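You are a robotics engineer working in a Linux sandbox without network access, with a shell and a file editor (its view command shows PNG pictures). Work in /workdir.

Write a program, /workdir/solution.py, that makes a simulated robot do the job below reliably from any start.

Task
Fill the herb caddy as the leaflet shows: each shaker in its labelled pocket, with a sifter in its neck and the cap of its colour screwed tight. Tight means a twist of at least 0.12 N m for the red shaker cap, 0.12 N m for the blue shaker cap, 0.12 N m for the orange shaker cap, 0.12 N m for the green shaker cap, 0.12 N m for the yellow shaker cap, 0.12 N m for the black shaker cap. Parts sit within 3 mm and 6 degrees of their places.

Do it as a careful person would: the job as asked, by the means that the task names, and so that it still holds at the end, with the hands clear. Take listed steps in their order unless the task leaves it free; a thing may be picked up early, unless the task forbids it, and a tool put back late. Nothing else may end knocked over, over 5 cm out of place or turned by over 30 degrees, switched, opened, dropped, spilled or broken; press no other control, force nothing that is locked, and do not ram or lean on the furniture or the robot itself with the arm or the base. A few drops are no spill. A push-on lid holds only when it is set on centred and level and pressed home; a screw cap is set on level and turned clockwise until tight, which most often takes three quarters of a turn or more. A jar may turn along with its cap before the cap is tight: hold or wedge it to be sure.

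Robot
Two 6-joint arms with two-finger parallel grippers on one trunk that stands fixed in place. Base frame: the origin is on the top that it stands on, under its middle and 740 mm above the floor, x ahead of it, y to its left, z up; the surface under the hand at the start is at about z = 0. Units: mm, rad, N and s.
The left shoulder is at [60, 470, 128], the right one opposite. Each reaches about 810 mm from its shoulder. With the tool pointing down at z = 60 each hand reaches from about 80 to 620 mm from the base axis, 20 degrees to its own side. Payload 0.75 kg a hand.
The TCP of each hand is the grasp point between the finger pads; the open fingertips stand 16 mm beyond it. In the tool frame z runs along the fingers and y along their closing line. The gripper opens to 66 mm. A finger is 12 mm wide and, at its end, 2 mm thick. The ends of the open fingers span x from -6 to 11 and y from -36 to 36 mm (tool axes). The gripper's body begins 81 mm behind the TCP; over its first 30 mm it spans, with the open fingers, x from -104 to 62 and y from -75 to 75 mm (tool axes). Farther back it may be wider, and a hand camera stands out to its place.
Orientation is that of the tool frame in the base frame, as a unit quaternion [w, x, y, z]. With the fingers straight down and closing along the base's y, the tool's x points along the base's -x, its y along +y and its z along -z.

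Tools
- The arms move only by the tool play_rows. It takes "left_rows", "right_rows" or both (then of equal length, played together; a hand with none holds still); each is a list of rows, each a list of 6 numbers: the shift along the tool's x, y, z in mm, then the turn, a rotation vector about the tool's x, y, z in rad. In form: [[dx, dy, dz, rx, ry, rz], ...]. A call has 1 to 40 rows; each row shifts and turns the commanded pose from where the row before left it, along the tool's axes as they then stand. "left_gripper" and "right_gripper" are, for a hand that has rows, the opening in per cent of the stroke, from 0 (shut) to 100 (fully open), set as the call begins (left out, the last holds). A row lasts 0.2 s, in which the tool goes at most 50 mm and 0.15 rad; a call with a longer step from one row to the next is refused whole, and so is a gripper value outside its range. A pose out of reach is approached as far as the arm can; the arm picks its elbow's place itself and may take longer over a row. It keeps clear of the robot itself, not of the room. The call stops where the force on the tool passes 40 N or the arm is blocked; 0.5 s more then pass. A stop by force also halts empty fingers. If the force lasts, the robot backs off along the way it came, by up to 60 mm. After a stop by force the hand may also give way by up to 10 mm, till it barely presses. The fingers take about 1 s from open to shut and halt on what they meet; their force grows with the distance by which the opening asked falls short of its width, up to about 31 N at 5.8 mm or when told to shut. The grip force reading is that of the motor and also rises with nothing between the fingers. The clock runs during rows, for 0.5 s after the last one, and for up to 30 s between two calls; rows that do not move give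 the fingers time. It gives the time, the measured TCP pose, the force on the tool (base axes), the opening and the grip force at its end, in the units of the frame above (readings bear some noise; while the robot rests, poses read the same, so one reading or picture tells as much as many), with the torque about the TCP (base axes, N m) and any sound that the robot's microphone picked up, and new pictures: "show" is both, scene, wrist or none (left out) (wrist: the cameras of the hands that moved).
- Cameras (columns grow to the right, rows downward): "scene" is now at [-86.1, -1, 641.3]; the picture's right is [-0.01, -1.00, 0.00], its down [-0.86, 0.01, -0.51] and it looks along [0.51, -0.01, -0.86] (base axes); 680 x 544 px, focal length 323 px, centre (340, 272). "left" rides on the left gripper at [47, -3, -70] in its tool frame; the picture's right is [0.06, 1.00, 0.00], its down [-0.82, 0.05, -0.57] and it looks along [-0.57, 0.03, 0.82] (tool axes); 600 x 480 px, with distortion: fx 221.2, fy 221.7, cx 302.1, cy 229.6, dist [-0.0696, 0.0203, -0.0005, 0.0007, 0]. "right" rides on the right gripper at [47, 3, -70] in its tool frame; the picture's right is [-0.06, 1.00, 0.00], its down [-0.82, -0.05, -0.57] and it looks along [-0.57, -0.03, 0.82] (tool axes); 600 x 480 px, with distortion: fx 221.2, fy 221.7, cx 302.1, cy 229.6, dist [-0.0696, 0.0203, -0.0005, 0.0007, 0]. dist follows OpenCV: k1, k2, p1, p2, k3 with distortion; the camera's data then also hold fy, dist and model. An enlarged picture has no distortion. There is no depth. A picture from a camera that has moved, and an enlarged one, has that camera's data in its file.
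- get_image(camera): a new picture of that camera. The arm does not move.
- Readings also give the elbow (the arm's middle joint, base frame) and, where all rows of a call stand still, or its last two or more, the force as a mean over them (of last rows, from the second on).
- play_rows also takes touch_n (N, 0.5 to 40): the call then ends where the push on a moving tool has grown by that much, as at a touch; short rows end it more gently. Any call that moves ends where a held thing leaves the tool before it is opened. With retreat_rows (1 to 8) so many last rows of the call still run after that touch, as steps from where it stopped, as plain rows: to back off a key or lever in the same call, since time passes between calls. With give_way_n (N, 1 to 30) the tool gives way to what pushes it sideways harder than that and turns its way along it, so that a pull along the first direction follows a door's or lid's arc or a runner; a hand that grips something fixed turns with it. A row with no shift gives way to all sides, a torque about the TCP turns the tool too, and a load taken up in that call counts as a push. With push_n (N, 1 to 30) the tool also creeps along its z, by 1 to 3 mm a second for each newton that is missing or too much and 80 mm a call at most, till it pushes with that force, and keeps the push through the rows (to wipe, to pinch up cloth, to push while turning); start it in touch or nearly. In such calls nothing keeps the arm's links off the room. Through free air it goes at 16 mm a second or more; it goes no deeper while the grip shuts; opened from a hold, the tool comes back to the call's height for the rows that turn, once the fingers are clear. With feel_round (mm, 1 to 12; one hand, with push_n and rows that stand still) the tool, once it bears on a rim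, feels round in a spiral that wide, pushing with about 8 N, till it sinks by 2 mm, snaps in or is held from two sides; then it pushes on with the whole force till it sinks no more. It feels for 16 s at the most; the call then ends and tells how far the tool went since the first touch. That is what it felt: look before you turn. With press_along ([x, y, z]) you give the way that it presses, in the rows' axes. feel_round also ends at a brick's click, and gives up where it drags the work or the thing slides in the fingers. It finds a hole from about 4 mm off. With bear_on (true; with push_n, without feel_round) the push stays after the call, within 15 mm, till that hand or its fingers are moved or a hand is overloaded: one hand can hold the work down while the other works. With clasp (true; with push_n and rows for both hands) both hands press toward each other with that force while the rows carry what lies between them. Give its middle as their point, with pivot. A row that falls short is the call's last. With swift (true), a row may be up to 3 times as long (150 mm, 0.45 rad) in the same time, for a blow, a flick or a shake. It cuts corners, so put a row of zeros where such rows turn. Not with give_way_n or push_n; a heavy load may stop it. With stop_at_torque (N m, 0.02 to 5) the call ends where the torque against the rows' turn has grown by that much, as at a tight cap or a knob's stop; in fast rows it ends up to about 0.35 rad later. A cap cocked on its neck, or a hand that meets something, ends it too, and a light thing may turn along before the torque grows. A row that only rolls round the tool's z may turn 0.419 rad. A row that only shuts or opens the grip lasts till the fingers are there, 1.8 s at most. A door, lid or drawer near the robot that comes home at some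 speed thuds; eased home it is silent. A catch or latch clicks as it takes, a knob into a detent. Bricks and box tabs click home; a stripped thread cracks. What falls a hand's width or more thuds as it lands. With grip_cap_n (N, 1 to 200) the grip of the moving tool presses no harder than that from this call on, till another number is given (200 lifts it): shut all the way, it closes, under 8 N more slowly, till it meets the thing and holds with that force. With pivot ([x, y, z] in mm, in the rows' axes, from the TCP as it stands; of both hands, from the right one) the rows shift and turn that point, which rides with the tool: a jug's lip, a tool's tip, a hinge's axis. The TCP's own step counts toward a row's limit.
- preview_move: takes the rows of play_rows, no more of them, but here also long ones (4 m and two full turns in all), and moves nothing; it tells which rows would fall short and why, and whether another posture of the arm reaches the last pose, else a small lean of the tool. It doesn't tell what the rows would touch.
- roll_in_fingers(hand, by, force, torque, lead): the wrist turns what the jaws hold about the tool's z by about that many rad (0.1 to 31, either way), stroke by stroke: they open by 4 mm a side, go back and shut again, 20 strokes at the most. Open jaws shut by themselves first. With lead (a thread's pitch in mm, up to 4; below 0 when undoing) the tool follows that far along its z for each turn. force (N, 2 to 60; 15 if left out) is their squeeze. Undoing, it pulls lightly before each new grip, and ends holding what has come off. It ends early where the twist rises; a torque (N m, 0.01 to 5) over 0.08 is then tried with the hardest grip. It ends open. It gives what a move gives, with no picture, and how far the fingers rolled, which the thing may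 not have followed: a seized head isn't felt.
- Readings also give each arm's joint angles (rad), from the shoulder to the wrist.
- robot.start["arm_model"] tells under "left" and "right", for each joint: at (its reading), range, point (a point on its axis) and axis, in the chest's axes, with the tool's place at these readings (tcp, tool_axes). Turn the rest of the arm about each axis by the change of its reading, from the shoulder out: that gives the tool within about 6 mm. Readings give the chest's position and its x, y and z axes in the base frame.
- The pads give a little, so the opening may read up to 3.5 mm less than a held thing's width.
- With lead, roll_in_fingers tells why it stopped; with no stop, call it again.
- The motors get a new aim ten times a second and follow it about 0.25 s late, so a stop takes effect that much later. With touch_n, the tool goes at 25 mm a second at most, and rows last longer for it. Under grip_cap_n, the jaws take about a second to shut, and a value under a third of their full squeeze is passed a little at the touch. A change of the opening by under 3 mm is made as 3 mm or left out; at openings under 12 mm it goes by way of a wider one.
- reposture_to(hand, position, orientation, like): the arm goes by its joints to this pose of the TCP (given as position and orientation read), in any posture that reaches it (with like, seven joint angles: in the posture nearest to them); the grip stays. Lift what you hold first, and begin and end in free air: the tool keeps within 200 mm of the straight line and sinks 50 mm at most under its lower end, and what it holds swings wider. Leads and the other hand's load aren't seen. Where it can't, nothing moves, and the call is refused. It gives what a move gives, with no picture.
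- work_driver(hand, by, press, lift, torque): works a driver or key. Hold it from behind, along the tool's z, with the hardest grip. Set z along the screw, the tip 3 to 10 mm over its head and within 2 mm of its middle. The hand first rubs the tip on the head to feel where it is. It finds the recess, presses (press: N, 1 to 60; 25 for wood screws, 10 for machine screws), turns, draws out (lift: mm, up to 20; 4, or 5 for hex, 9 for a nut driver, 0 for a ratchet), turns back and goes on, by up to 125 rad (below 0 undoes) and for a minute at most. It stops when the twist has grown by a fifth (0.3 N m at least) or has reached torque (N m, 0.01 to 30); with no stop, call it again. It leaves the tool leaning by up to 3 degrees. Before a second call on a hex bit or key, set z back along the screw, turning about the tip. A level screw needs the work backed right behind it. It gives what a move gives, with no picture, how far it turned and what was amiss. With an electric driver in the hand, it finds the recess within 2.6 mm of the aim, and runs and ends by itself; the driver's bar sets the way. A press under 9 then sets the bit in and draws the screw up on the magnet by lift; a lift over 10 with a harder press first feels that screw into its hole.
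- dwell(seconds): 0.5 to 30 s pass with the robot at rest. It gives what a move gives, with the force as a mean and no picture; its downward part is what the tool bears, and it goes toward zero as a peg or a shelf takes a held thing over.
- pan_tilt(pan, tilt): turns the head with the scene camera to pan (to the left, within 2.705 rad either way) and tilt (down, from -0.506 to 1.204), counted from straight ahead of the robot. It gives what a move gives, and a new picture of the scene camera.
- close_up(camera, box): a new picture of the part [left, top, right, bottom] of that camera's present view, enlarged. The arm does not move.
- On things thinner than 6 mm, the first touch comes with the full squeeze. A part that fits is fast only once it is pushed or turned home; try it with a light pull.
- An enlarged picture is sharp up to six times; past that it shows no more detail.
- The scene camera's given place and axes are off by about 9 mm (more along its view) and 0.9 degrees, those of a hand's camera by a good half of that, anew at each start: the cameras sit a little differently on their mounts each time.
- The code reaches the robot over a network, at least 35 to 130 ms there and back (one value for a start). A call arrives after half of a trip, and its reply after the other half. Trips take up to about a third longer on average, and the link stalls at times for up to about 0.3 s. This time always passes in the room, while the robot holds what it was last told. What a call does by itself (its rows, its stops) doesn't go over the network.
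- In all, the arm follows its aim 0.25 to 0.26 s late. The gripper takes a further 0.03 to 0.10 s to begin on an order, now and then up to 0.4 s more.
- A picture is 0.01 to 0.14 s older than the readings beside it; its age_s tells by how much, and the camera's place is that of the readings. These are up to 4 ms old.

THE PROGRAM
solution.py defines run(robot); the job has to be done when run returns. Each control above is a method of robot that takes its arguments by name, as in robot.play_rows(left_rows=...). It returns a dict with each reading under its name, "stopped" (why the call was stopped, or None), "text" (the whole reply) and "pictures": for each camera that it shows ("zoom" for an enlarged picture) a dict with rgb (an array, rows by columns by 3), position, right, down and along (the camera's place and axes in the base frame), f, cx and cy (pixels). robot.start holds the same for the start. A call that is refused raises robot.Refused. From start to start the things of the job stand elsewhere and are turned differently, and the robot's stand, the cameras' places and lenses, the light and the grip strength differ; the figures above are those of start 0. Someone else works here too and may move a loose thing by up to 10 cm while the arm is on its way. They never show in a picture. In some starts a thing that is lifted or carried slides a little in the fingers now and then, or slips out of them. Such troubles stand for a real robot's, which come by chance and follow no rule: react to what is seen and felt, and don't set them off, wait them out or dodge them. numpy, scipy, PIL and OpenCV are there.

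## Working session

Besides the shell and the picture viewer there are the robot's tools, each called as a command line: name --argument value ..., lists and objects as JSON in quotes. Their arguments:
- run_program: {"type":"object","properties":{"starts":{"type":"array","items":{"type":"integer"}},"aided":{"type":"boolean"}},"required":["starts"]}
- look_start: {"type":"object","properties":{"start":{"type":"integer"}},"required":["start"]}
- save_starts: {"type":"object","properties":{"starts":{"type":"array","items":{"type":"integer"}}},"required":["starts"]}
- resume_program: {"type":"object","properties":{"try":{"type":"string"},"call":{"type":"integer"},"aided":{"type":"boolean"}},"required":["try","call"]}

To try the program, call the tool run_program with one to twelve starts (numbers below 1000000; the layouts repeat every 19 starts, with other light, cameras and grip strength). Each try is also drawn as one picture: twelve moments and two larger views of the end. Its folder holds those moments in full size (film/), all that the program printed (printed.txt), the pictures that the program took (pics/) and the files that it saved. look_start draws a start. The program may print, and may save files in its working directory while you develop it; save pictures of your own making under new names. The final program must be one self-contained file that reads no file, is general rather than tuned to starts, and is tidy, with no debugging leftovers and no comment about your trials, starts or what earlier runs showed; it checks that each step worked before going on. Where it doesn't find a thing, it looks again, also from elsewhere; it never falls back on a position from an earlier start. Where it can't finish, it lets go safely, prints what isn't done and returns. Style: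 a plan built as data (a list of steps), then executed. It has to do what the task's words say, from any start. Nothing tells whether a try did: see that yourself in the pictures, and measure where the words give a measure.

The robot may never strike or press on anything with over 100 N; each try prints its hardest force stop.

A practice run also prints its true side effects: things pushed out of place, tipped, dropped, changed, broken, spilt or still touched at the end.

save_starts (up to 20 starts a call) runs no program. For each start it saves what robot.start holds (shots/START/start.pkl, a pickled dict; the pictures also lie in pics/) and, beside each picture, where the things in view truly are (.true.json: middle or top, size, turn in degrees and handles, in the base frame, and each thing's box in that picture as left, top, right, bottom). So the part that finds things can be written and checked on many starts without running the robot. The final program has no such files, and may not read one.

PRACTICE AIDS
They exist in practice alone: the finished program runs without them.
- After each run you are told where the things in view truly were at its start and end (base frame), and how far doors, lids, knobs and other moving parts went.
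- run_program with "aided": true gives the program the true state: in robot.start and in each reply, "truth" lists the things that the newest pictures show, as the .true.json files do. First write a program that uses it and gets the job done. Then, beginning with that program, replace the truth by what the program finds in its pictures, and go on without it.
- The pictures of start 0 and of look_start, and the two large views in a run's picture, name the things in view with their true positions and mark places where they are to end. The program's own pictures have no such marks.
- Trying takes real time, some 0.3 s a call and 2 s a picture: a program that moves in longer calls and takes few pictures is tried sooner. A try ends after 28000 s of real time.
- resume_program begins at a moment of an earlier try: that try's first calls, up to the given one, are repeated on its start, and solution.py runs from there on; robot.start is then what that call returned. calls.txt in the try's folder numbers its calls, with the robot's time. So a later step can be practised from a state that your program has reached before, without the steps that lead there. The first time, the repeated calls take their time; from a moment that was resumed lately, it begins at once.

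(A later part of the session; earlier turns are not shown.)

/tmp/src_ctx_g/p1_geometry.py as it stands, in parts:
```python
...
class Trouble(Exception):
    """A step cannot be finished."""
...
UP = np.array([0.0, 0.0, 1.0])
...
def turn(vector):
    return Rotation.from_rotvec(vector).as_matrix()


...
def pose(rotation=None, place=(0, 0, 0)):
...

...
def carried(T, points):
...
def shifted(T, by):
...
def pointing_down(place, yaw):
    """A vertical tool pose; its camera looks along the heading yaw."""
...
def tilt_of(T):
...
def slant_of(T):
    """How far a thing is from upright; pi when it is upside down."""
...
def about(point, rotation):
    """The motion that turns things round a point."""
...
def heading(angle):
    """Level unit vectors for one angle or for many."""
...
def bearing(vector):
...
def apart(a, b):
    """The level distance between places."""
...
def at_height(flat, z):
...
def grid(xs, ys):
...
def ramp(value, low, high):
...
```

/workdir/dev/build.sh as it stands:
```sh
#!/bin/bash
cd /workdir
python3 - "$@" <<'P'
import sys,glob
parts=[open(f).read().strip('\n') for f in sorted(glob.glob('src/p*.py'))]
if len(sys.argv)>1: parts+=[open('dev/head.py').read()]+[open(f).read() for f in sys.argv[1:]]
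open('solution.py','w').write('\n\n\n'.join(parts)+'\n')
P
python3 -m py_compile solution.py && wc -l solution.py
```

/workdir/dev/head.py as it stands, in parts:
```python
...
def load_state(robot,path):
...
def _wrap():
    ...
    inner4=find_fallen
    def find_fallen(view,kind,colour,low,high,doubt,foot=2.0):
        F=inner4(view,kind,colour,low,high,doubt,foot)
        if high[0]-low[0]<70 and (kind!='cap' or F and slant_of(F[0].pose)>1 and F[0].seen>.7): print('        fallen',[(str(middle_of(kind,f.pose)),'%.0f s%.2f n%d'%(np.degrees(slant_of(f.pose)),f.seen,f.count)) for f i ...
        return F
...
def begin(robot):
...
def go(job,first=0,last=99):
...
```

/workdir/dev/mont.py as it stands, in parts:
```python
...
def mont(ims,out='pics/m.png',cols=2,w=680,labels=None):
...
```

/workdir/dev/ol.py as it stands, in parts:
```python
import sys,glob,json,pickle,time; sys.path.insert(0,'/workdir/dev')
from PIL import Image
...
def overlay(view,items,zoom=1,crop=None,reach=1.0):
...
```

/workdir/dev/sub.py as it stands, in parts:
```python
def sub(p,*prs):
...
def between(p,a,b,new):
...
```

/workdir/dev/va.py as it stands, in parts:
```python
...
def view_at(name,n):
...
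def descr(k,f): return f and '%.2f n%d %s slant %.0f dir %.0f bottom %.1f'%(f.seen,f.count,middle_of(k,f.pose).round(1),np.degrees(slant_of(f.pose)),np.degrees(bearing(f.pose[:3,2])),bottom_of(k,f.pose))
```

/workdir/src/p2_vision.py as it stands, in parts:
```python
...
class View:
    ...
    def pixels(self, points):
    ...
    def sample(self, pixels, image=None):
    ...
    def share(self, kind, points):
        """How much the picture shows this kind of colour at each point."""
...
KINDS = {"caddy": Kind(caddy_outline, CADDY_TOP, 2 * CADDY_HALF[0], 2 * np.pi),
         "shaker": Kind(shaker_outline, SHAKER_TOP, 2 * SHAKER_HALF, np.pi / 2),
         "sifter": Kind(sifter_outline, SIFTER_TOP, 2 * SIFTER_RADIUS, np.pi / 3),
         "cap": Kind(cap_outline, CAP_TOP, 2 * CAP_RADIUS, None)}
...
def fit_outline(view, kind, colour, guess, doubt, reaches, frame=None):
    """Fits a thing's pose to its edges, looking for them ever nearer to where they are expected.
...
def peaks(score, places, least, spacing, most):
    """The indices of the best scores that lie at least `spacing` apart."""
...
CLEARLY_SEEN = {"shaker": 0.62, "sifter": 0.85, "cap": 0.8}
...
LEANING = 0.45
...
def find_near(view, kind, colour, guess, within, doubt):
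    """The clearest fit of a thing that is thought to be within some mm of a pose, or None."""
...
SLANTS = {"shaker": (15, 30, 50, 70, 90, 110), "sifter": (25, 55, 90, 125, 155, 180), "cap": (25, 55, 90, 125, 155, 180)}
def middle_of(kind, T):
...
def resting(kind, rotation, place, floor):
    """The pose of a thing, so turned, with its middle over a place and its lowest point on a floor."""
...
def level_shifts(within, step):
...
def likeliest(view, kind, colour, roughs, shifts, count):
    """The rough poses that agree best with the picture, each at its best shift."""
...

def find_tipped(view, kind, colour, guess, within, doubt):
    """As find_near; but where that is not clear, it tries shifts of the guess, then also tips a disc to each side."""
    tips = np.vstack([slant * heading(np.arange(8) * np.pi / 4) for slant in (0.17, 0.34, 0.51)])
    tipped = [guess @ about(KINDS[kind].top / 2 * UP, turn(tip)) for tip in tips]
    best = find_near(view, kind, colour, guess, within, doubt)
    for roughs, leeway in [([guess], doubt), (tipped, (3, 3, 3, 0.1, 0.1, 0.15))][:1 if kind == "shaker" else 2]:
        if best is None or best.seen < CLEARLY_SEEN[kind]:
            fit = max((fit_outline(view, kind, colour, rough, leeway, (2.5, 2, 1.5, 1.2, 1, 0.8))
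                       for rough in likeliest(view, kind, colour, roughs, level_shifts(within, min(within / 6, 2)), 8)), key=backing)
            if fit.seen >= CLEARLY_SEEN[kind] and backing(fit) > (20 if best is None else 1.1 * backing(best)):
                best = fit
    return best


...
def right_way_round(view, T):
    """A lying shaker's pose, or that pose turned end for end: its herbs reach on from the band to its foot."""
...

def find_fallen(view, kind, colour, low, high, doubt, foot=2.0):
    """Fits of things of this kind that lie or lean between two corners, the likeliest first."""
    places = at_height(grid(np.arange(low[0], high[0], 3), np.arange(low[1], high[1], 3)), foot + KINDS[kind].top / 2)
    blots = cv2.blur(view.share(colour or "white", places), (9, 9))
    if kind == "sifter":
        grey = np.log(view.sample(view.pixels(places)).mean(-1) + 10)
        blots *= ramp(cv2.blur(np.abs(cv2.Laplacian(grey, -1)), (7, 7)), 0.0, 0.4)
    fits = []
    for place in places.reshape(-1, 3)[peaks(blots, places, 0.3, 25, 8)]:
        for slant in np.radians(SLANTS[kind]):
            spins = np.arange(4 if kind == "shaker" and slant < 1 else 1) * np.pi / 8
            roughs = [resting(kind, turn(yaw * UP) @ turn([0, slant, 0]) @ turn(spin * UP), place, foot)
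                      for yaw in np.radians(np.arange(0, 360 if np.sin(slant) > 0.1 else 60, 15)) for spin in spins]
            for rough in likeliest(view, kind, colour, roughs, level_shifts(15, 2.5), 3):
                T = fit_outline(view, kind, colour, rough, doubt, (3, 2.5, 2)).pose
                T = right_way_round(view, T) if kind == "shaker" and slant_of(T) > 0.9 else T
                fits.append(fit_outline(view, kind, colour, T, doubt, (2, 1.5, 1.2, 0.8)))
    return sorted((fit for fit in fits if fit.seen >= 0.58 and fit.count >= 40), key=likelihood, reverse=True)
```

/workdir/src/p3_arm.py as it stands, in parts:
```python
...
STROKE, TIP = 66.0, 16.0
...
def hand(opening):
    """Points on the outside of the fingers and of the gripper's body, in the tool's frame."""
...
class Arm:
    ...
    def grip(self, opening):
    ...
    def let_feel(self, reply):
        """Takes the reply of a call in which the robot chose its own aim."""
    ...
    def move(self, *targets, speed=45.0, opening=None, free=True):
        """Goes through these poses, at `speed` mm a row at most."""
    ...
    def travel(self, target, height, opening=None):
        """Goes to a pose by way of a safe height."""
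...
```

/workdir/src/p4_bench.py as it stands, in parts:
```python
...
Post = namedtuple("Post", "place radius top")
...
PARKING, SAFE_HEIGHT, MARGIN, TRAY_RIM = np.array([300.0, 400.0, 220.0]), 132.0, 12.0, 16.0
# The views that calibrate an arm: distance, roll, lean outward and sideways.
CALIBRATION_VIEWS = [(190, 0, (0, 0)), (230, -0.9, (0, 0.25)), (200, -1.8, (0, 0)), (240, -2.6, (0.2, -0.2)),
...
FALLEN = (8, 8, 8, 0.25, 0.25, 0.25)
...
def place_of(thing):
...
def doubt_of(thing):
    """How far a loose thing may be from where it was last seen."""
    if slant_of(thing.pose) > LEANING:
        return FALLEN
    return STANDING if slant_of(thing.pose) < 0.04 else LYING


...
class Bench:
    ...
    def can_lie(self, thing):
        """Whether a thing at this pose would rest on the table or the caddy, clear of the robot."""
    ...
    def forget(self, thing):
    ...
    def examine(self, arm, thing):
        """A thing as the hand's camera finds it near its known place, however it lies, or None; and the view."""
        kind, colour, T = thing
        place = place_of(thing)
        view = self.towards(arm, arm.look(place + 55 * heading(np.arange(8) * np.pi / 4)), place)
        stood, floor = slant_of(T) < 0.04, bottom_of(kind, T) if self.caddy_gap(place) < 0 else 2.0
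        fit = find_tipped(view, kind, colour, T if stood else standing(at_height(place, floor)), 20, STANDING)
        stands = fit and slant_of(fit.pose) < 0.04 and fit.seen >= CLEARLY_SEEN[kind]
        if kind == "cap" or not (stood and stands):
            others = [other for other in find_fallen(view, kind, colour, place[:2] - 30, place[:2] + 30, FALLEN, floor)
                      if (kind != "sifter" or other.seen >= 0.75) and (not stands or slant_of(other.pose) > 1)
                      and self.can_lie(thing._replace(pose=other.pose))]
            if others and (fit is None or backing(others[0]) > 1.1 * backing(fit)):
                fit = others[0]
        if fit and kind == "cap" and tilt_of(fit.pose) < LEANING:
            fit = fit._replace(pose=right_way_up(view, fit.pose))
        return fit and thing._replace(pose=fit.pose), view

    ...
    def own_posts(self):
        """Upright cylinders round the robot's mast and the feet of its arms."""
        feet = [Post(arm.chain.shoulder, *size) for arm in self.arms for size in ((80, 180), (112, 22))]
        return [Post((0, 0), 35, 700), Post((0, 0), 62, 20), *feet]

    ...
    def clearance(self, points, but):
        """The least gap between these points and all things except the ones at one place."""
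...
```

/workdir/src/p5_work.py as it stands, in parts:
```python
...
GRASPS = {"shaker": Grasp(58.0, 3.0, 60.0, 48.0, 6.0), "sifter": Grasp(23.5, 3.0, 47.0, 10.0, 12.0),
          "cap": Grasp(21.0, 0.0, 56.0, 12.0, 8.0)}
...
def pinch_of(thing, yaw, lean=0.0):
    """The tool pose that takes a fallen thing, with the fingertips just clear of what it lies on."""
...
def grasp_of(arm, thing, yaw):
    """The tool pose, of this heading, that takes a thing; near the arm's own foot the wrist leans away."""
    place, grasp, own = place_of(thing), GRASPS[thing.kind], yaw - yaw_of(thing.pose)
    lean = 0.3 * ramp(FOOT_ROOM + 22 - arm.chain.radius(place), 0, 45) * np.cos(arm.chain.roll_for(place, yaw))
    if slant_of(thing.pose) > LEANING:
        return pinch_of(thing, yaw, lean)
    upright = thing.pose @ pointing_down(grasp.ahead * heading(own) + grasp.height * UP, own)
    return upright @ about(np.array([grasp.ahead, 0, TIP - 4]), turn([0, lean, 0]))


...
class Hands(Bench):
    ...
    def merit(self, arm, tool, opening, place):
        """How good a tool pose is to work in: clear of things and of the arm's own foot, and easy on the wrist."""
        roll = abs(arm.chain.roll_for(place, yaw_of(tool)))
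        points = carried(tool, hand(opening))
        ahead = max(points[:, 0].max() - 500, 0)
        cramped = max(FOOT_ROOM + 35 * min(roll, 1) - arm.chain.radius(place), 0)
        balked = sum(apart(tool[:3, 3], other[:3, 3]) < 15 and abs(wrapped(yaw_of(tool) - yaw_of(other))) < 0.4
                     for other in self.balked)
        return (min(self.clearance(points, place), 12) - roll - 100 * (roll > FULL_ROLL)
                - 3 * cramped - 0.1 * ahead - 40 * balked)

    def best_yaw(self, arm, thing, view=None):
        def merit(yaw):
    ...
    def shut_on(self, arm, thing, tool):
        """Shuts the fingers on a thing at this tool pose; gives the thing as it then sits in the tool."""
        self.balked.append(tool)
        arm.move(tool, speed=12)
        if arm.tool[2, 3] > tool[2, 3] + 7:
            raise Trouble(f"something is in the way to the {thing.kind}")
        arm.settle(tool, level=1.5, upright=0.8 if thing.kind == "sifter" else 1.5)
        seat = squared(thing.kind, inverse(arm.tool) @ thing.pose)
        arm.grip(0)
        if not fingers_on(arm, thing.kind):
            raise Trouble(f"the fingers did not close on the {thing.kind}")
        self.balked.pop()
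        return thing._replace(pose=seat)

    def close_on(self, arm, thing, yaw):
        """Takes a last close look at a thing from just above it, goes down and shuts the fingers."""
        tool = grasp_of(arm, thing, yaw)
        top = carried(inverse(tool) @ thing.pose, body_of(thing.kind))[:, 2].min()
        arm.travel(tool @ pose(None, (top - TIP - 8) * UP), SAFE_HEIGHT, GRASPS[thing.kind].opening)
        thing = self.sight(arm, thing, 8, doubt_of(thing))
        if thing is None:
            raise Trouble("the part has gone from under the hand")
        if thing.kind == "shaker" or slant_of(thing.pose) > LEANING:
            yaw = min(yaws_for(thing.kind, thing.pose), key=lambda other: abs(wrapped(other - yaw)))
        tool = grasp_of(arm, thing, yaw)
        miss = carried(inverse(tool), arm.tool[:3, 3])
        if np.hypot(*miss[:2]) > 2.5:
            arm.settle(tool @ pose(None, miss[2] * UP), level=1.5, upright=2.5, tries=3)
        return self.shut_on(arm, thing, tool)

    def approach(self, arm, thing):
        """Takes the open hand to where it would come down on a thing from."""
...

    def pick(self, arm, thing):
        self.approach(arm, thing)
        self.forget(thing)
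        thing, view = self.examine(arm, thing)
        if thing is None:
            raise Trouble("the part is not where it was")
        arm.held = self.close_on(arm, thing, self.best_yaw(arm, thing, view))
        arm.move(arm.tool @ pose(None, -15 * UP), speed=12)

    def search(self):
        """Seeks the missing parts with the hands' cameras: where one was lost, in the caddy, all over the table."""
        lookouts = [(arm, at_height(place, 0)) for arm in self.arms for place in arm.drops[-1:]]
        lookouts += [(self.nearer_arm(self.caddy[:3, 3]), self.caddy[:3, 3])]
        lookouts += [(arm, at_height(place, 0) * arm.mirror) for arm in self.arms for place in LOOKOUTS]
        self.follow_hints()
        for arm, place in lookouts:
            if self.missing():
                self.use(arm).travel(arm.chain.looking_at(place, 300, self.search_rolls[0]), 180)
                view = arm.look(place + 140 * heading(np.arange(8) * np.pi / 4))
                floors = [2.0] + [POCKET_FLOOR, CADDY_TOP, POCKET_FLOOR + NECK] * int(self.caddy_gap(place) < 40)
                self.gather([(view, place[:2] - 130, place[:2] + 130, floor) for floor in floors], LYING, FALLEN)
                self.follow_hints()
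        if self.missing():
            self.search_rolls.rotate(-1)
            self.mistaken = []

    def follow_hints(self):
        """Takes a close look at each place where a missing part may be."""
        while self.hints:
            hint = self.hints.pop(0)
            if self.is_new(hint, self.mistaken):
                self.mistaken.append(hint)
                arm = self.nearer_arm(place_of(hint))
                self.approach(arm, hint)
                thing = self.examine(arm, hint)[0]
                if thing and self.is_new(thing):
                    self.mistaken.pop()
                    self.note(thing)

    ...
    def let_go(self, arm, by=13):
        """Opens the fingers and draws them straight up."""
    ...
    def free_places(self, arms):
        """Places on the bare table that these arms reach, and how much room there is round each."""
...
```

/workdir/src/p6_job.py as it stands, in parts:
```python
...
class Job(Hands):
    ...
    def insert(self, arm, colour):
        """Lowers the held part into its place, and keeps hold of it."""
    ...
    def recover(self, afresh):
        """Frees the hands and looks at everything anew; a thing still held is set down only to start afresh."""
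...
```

```bash
cd /workdir && cat > /tmp/ed8.py <<'EOF'
import sys; sys.path.insert(0,'/workdir/dev')
from sub import *
between('src/p2_vision.py','def find_fallen(view',None,'''def find_fallen(view, kind, colour, low, high, doubt, foot=2.0, guess=None):
    """Fits of things of this kind that lie or lean between two corners, or near a guess; the likeliest first."""
    places = at_height(grid(np.arange(low[0], high[0], 3), np.arange(low[1], high[1], 3)), foot + KINDS[kind].top / 2)
    blots = cv2.blur(view.share(colour or "white", places), (9, 9))
    if kind == "sifter":
        grey = np.log(view.sample(view.pixels(places)).mean(-1) + 10)
        blots *= ramp(cv2.blur(np.abs(cv2.Laplacian(grey, -1)), (7, 7)), 0.0, 0.4)
    groups = [] if guess is None else [[guess], tipped(kind, guess, [0.17])]
    for place in places.reshape(-1, 3)[peaks(blots, places, 0.3, 25, 8)]:
        for slant in np.radians(SLANTS[kind]):
            yaws = np.radians(np.arange(0, 360 if np.sin(slant) > 0.1 else 60, 15))
            spins = np.arange(4 if kind == "shaker" and slant < 1 else 1) * np.pi / 8
            groups.append([resting(kind, turn(yaw * UP) @ turn([0, slant, 0]) @ turn(spin * UP), place, foot)
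                           for yaw in yaws for spin in spins])
    fits = []
    for roughs in groups:
        for rough in likeliest(view, kind, colour, roughs, level_shifts(15, 2.5), 3):
            T = fit_outline(view, kind, colour, rough, doubt, (3, 2.5, 2)).pose
            T = right_way_round(view, T) if kind == "shaker" and slant_of(T) > 0.9 else T
            fits.append(fit_outline(view, kind, colour, T, doubt, (2, 1.5, 1.2, 0.8)))
    return sorted((fit for fit in fits if fit.seen >= 0.58 and fit.count >= 40), key=likelihood, reverse=True)
''')
sub('src/p2_vision.py',
'''    tips = np.vstack([slant * heading(np.arange(8) * np.pi / 4) for slant in (0.17, 0.34, 0.51)])
    tipped = [guess @ about(KINDS[kind].top / 2 * UP, turn(tip)) for tip in tips]
    best = find_near(view, kind, colour, guess, within, doubt)
    for roughs, leeway in [([guess], doubt), (tipped, (3, 3, 3, 0.1, 0.1, 0.15))][:1 if kind == "shaker" else 2]:
        if best is None or best.seen < CLEARLY_SEEN[kind]:
            fit = max((fit_outline(view, kind, colour, rough, leeway, (2.5, 2, 1.5, 1.2, 1, 0.8))
                       for rough in likeliest(view, kind, colour, roughs, level_shifts(within, min(within / 6, 2)), 8)), key=backing)
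''','''    best = find_near(view, kind, colour, guess, within, doubt)
    shifts, groups = level_shifts(within, min(within / 6, 2)), [([guess], doubt)]
    if kind != "shaker":
        groups.append((tipped(kind, guess, [0.17, 0.34, 0.51]), (3, 3, 3, 0.1, 0.1, 0.15)))
    for roughs, leeway in groups:
        if best is None or best.seen < CLEARLY_SEEN[kind]:
            fit = max((fit_outline(view, kind, colour, rough, leeway, (2.5, 2, 1.5, 1.2, 1, 0.8))
                       for rough in likeliest(view, kind, colour, roughs, shifts, 8)), key=backing)
''',
'''def find_tipped(''','''def tipped(kind, T, angles):
    """A thing's pose, tipped about its middle to eight sides by each of these angles."""
    return [T @ about(KINDS[kind].top / 2 * UP, turn(angle * side))
            for angle in angles for side in heading(np.arange(8) * np.pi / 4)]


def find_tipped(''')
sub('src/p4_bench.py',
'''            others = [other for other in find_fallen(view, kind, colour, place[:2] - 30, place[:2] + 30, FALLEN, floor)
                      if (kind != "sifter" or other.seen >= 0.75) and (not stands or slant_of(other.pose) > 1)
                      and self.can_lie(thing._replace(pose=other.pose))]
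''','''            others = find_fallen(view, kind, colour, place[:2] - 30, place[:2] + 30, FALLEN, floor, None if stood else T)
            others = [other for other in others if self.can_lie(thing._replace(pose=other.pose))
                      and (kind != "sifter" or other.seen >= 0.75) and (not stands or slant_of(other.pose) > 1)]
''')
sub('dev/head.py','def find_fallen(view,kind,colour,low,high,doubt,foot=2.0):','def find_fallen(view,kind,colour,low,high,doubt,foot=2.0,guess=None):','F=inner4(view,kind,colour,low,high,doubt,foot)','F=inner4(view,kind,colour,low,high,doubt,foot,guess)')
EOF
python3 /tmp/ed8.py; grep -n "'\[2[67][0-9.]* *12[0-9.]* " runs/046_start143/out.txt | cut -c1-200 | head -30; cat > /tmp/t.py <<'EOF'
import sys; sys.path.insert(0,'/workdir/dev')
from va import *
import ol
ims=[];lab=[]
for name,n0,ns,k,c,p in (('046:134',188,(185,245),'shaker','green',(322,186,45)),('046:143',506,(509,844,1060,1142,1228),'sifter',None,(269,125,28))):
    b,a,v=view_at(name,n0); p=np.array(p,float); t0=time.time()
    F=find_fallen(v,k,c,p[:2]-130,p[:2]+130,FALLEN,2.)
    print(name,n0,'%.1fs'%(time.time()-t0),[descr(k,f) for f in F[:3]])
    g=[f for f in F if apart(middle_of(k,f.pose),p)<20][0].pose
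    ims.append(overlay(v,[(k,c,g)],crop=1.5)); lab.append(str(n0))
    for n in ns:
        b,a,v=view_at(name,n); F=find_fallen(v,k,c,p[:2]-30,p[:2]+30,FALLEN,2.,g); print('  ',n,[descr(k,f) for f in F[:2]])
        if F: ims.append(overlay(v,[(k,c,F[0].pose)],crop=1.5)); lab.append(str(n))
mont(ims,cols=3,w=600,labels=lab)
EOF
python3 /tmp/t.py
```

```text
227:    gather ([('sifter', None)], [('sifter', None, '[268.8 124.8  28. ]', 79)]) #506-506
495:        fallen [('[270.5 122.5  22. ]', '82 s0.72 n43')]
661:        fallen [('[268.2 124.   23. ]', '56 s0.69 n43')]
707:        fallen [('[269.4 124.4  24.8]', '79 s0.80 n49')]
708:    examine ('[269.4 124.4  24.8]', 'slant 79') #1506-1507
046:134 188 5.6s ['0.76 n78 [321.4 186.8  47.6] slant 16 dir -89 bottom 4.7', '0.75 n77 [321.3 186.8  47.6] slant 16 dir -88 bottom 4.7', '0.74 n76 [321.3 186.9  47.8] slant 16 dir -89 bottom 4.9']
   185 ['0.76 n84 [322.5 185.7  45.3] slant 14 dir -98 bottom 2.9', '0.73 n72 [322.7 185.8  45.4] slant 15 dir -101 bottom 3.0']
   245 ['0.80 n88 [322.  186.2  44. ] slant 15 dir -87 bottom 1.3', '0.73 n80 [321.9 185.8  46. ] slant 17 dir -91 bottom 2.9']
046:143 506 6.8s ['0.72 n54 [271.8 120.6  14.8] slant 85 dir 160 bottom -2.9', '0.63 n49 [270.  124.4  29.1] slant 88 dir 162 bottom 11.3']
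   509 ['0.82 n49 [267.2 126.4  20. ] slant 78 dir 161 bottom 2.4', '0.79 n50 [269.4 125.   29. ] slant 77 dir 161 bottom 11.5']
   844 ['0.97 n98 [269.  125.1  27.3] slant 80 dir 161 bottom 9.6']
   1060 ['0.60 n45 [271.3 124.4  23.3] slant 85 dir 166 bottom 5.5']
   1142 ['0.72 n54 [269.8 123.7  24.6] slant 82 dir 160 bottom 6.9', '0.65 n49 [270.8 124.6  23.7] slant 85 dir 166 bottom 6.0']
   1228 ['0.65 n51 [271.5 124.6  23.3] slant 87 dir 166 bottom 5.6']
```

```bash
cd /workdir && cat > /tmp/ed9.py <<'EOF'
import sys; sys.path.insert(0,'/workdir/dev')
from sub import *
sub('src/p4_bench.py',
'''[Post((0, 0), 35, 700), Post((0, 0), 62, 20), *feet]''','''[Post(MAST, MAST_RADIUS, 700), Post(MAST, 50, 20), *feet]''',
'''# The views that calibrate''','''MAST, MAST_RADIUS = (0, 0), 35.0
# The views that calibrate''')
sub('src/p5_work.py',
'''takes a thing; near the arm's own foot the wrist leans away."""''','''takes a thing; the wrist leans away from the arm's foot and the mast."""''',
'''    if slant_of(thing.pose) > LEANING:
        return pinch_of(thing, yaw, lean)
''','''    lean += 0.42 * ramp(MAST_RADIUS + 77 - apart(place, MAST), 0, 40) * np.cos(yaw - bearing(place))
    if slant_of(thing.pose) > LEANING:
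        return pinch_of(thing, yaw, lean)
''',
'''        balked = sum(''','''        cramped += max(MAST_RADIUS + 10 - apart(points, MAST).min(), 0)
        balked = sum(''',
'''        arm.travel(tool @ pose(None, (top - TIP - 8) * UP), SAFE_HEIGHT, GRASPS[thing.kind].opening)
''','''        self.balked.append(tool)
        arm.travel(tool @ pose(None, (top - TIP - 8) * UP), SAFE_HEIGHT, GRASPS[thing.kind].opening)
''',
'''            raise Trouble("the part has gone from under the hand")
''','''            raise Trouble("the part has gone from under the hand")
        self.balked.pop()
''')
between('src/p5_work.py','    def pick(self','    def search(self','''    def pick(self, arm, thing):
        self.approach(arm, thing)
        self.forget(thing)
        thing, view = self.examine(arm, thing)
        if thing is None:
            raise Trouble("the part is not where it was")
        yaw = self.best_yaw(arm, thing, view)
        if thing.kind != "shaker" and tilt_of(thing.pose) > 0.9 and self.wedged(arm, thing, yaw):
            self.work_free(arm, thing)
            raise Trouble(f"the {thing.kind} had to be taken out of a gap first")
        arm.held = self.close_on(arm, thing, yaw)
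        arm.move(arm.tool @ pose(None, -15 * UP), speed=12)

    def wedged(self, arm, thing, yaw):
        """Whether the fingers have no room on both sides of a thing, or have failed there before."""
        tool, place = grasp_of(arm, thing, yaw), place_of(thing)
        return (self.clearance(carried(tool, hand(KINDS[thing.kind].width + 4)), place) < 0
                or any(apart(tool[:3, 3], other[:3, 3]) < 15 for other in self.balked))

    def work_free(self, arm, thing):
        """Takes a disc that stands on its edge by its two faces, and leaves it on the open table."""
        place, (_, thickness, width, _) = place_of(thing), KINDS[thing.kind]
        tool = max((pointing_down(place + 12 * UP, bearing(thing.pose[:3, 2]) + side * np.pi / 2) for side in (-1, 1)),
                   key=lambda tool: self.merit(arm, tool, thickness + 22, place))
        arm.travel(shifted(tool, 35 * UP), SAFE_HEIGHT, thickness + 22)
        arm.move(tool, speed=10)
        arm.grip(0)
        if arm.opening < thickness / 2:
            raise Trouble(f"the fingers did not close on the {thing.kind}")
        places, room = self.free_places([arm])
        free = at_height(places[room.argmax()], width / 2 + arm.tool[2, 3] - place[2])
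        target = pointing_down(free, bearing(free - arm.chain.shoulder))
        arm.travel(shifted(target, 20 * UP), SAFE_HEIGHT + 10)
        arm.move(target, speed=5, free=False)
        arm.drops.append(free)
        self.let_go(arm)

''')
EOF
python3 /tmp/ed9.py; grep -n 'STEP' runs/046_start143/out.txt | sed -n '10,17p'; grep -n 'STEP' runs/046_start141/out.txt | tail -2; grep -n STEP runs/046_start134/out.txt | tail -1; ls dev/e1*.py; cat dev/e16.py | head -20
```

```text
139:STEP 9 stand the yellow shaker in its pocket call 334 t 586.1 real 611
191:STEP 10 put a sifter in the orange shaker call 440 t 805.3 real 877
207:STEP 11 put a sifter in the red shaker call 464 t 836.8 real 908
267:STEP 12 put a sifter in the green shaker call 578 t 1204.5 real 1378
316:STEP 13 put a sifter in the blue shaker call 676 t 1543.8 real 1774
345:STEP 14 put a sifter in the black shaker call 723 t 1656.5 real 1908
462:STEP 15 put a sifter in the yellow shaker call 980 t 2530.5 real 2946
158:STEP 10 put a sifter in the orange shaker call 377 t 596.4 real 554
174:STEP 11 put a sifter in the red shaker call 399 t 621.8 real 581
48:STEP 6 stand the green shaker in its pocket call 153 t 243.5 real 242
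dev/e1.py
dev/e10.py
dev/e11.py
dev/e12.py
dev/e13.py
dev/e14.py
dev/e15.py
dev/e16.py
dev/e17.py
dev/e18.py
def run(robot):
    import re
    robot=begin(robot); job=Job(robot); arm=job.arms[0]; ch=arm.chain
    job.park(job.arms[1]); job.park(arm)
    for az,op,z in ((32,47,20),(70,47,20),(32,60,20),(32,60,55),(32,47,90)):
        az=np.radians(az)
        arm.travel(pointing_down(at_height(ch.shoulder+240*heading(az),150),az),150,op)
        print('az',np.degrees(az),'op',op,'z',z)
        for roll in (0,.1,.2,.35,.5,.8,1.2,1.57,2.0,2.4,2.8,-.1,-.2,-.5,-1.57,-2.8):
            res=[]
            for lean in (-.1,0,.1,.2,.3):
                T=pose(turn(az*UP)@turn([0,lean,0])@turn(roll*UP)@DOWN,at_height(ch.shoulder+215*heading(az),z))
                cmd=ch.forward(arm.aim)[0]
                rows=[nudge_of(inverse(cmd)@T)]+[np.r_[T[:3,:3].T@(-3*heading(az)),0,0,0]]*38
                x=robot._r.preview_move(right_rows=[[float(v) for v in row] for row in rows])
                m=re.findall(r'[Rr]ows? (\d+)',x['text']); res.append(215-3*(int(m[0])-1) if m else 0)
            print('  roll',roll,res)
```

```bash
cd /workdir && cat > dev/e19.py <<'EOF'
# dev only: resume, then go on
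def run(robot):
    robot=begin(robot); now=robot.start
    job,step=load_state(robot,'/workdir/runs/046_start134/state_06.pkl')
    for a in job.arms: a.let_feel(now)
    job.arms[1].drops.append(job.arms[1].tool[:3,3])
    job.recover(False)
    go(job,6,7)
EOF
dev/build.sh dev/e19.py; sed -n '/^16[0-9] /p' runs/046_start134/moves.txt | cut -c1-150
```

```text
2281 solution.py
160 251.7 play left 1 {'left_gripper': 0.0} [401.8, 314.2, 61.2] q7 -1.1 F [-2.5, 0.9, 5.3] Mz 0.02 op 41.3 32.8  
161 252.8 play left 3 {} [402.5, 313.8, 77.0] q7 -1.1 F [0.9, -0.9, -5.3] Mz -0.04 op 41.3 32.6  
162 253.6 repo left 0 {} [402.9, 314.0, 77.2] q7 -1.098 F [3.7, -1.2, -1.0] Mz -0.03 op 41.3 33.2  
163 259.0 play left 24 {} [326.0, 214.3, 94.0] q7 0.831 F [-4.2, 4.6, -2.0] Mz 0.02 op 41.3 32.7  
164 260.0 play left 2 {'left_gripper': 73.18181818181819} [328.1, 196.9, 100.3] q7 1.009 F [-3.9, 4.0, -1.9] Mz -0.01 op 48.4 0.1  
165 261.3 play left 1 {'left_gripper': 0.0} [328.7, 195.5, 101.8] q7 1.009 F [-2.9, 2.8, 0.2] Mz -0.02 op 0.0 25.3  
166 262.2 play right 2 {} [299.9, -411.8, 223.5] q7 0.052 F [-3.9, -2.1, -3.0] Mz -0.02 op 54.2 0.1  
167 263.2 play right 1 {'right_gripper': 100.0} [300.0, -411.6, 223.6] q7 0.052 F [-3.2, -1.2, -2.1] Mz 0.0 op 65.9 0.1  
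168 264.3 play right 2 {} [300.1, -411.7, 223.7] q7 0.052 F [0.5, 0.0, -0.3] Mz -0.02 op 65.9 0.1  
169 265.2 play left 1 {'left_gripper': 19.696969696969695} [328.9, 195.4, 101.8] q7 1.009 F [-2.4, 2.7, 1.1] Mz 0.02 op 12.9 0.1  
```

resume_program --try "046_start134" --call 166 --aided true

```text
start 134: the program ran to its end; ended at 353 s after 46 calls; force stops 0; side effects: none; picture: runs/047_start134/film.png
truly, at the start (base frame, mm): bamboo herb caddy middle [362.0, 15.0, 17.0], turned -90.0 degrees; garlic shaker middle [400.0, 388.0, 41.0], turned -94.0 degrees; white sifter middle [254.0, 387.0, 11.0], turned -89.0 degrees; oregano shaker middle [400.0, 316.0, 41.0], turned -85.0 degrees; white sifter middle [254.0, 315.0, 11.0], turned -89.0 degrees; salt shaker middle [401.0, 244.0, 41.0], turned -81.0 degrees; white sifter middle [255.0, 243.0, 11.0], turned -89.0 degrees; chilli shaker middle [394.0, -178.0, 41.0], turned -95.0 degrees; white sifter middle [248.0, -178.0, 11.0], turned -90.0 degrees; pepper shaker middle [394.0, -250.0, 41.0], turned -86.0 degrees; white sifter middle [263.0, -292.0, 11.0], turned -21.0 degrees; seasoning shaker middle [394.0, -322.0, 41.0], turned -82.0 degrees; white sifter middle [172.0, -279.0, 7.0], turned -27.0 degrees; red shaker cap middle [327.0, 388.0, 15.0], turned -89.0 degrees; blue shaker cap middle [327.0, 316.0, 15.0], turned -89.0 degrees; orange shaker cap middle [328.0, 244.0, 15.0], turned -89.0 degrees
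truly, at the end (base frame, mm): bamboo herb caddy middle [344.0, 35.0, 17.0], turned -89.0 degrees; garlic shaker middle [400.0, 388.0, 41.0], turned -94.0 degrees; white sifter middle [254.0, 387.0, 11.0], turned -89.0 degrees; oregano shaker middle [391.0, 113.0, 49.0], turned -179.0 degrees; white sifter middle [254.0, 315.0, 11.0], turned -89.0 degrees; salt shaker middle [401.0, 244.0, 41.0], turned -81.0 degrees; white sifter middle [255.0, 243.0, 11.0], turned -89.0 degrees; chilli shaker middle [393.0, 36.0, 49.0], turned -88.0 degrees; white sifter middle [248.0, -178.0, 11.0], turned -90.0 degrees; pepper shaker middle [394.0, -250.0, 41.0], turned -86.0 degrees; white sifter middle [263.0, -292.0, 11.0], turned -21.0 degrees; seasoning shaker middle [395.0, -40.0, 49.0], turned -178.0 degrees; white sifter middle [172.0, -279.0, 7.0], turned -27.0 degrees; red shaker cap middle [327.0, 388.0, 15.0], turned -89.0 degrees; blue shaker cap middle [327.0, 316.0, 15.0], turned -89.0 degrees; orange shaker cap middle [332.0, 256.0, 15.0], turned -83.0 degrees
```

```bash
cd /workdir && ls && ls dev runs && wc -l src/*.py && cat dev/e19.py && cat dev/build.sh
```

```text
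__pycache__
all_true.txt
dev
pics
runs
shots
solution.py
src
start0
dev:
a1.py
a2.py
a3.py
a4.py
a5.py
a6.py
a7.py
a8.py
build.sh
cal.pkl
cmpb.py
d1.py
d2.py
d3.py
d4.py
d5.py
d6.py
d7.py
e1.py
e10.py
e11.py
e12.py
e13.py
e14.py
e15.py
e16.py
e17.py
e18.py
e19.py
e2.py
e3.py
e4.py
e5.py
e6.py
e7.py
e8.py
e9.py
f1.py
f2.py
fb.py
fb2.py
fc.py
full.py
fv.py
fx.py
g1.py
g2.py
g3.py
g4.py
g5.py
g6.py
h1.py
h2.py
h3.py
h4.py
h5.py
h6.py
h7.py
h8.py
h9.py
hd.py
head.py
ht.py
ht2.py
hv.py
j1.py
j2.py
j3.py
j4.py
j5.py
j6.py
jl.py
k1.py
m1.py
m2.py
m3.py
m4.py
m5.py
mont.py
ol.py
pv.py
rep.py
s1.py
s2.py
sub.py
sum.sh
t1.py
t10.py
t11.py
t12.py
t13.py
t14.py
t15.py
t16.py
t2.py
t3.py
t4.py
t5.py
t6.py
t7.py
t8.py
t9.py
ud.py
v0.py
va.py
x0.py

runs:
002_start2
003_start2
004_start0
004_start1
004_start9
005_start1
006_start4
007_start4
009_start0
009_start2
009_start3
010_start0
011_start1
012_start3
013_start3
014_start3
015_start3
016_start3
017_start3
018_start3
019_start3
020_start3
021_start3
021_start6
022_start12
022_start3
022_start6
022_start9
023_start3
023_start6
024_start0
024_start4
024_start6
024_start9
025_start0
025_start1
025_start2
025_start3
025_start4
025_start5
026_start0
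026_start12
026_start3
026_start4
026_start9
027_start9
028_start9
029_start9
030_start0
030_start1
030_start10
030_start5
030_start7
030_start8
031_start2
032_start2
033_start0
033_start5
033_start7
034_start100
034_start101
034_start102
034_start103
034_start104
034_start105
034_start106
034_start107
034_start108
034_start109
034_start110
034_start111
035_start102
036_start102
037_start102
038_start102
038_start104
038_start105
038_start106
038_start108
038_start109
038_start111
038_start112
039_start112
040_start112
040_start113
040_start114
040_start115
040_start118
040_start119
040_start120
040_start121
041_start122
041_start123
041_start124
041_start125
041_start126
041_start127
041_start128
041_start129
041_start130
041_start131
041_start211
041_start212
042_start211
043_start211
044_start192
044_start211
045_start132
045_start133
045_start134
045_start137
045_start138
045_start139
045_start140
045_start141
046_start134
046_start138
046_start139
046_start140
046_start141
046_start142
046_start143
046_start144
047_start134
   148 src/p1_geometry.py
   630 src/p2_vision.py
   365 src/p3_arm.py
   348 src/p4_bench.py
   323 src/p5_work.py
   332 src/p6_job.py
  2146 total
# dev only: resume, then go on
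def run(robot):
    robot=begin(robot); now=robot.start
    job,step=load_state(robot,'/workdir/runs/046_start134/state_06.pkl')
    for a in job.arms: a.let_feel(now)
    job.arms[1].drops.append(job.arms[1].tool[:3,3])
    job.recover(False)
    go(job,6,7)
#!/bin/bash
cd /workdir
python3 - "$@" <<'P'
import sys,glob
parts=[open(f).read().strip('\n') for f in sorted(glob.glob('src/p*.py'))]
if len(sys.argv)>1: parts+=[open('dev/head.py').read()]+[open(f).read() for f in sys.argv[1:]]
open('solution.py','w').write('\n\n\n'.join(parts)+'\n')
P
python3 -m py_compile solution.py && wc -l solution.py
```

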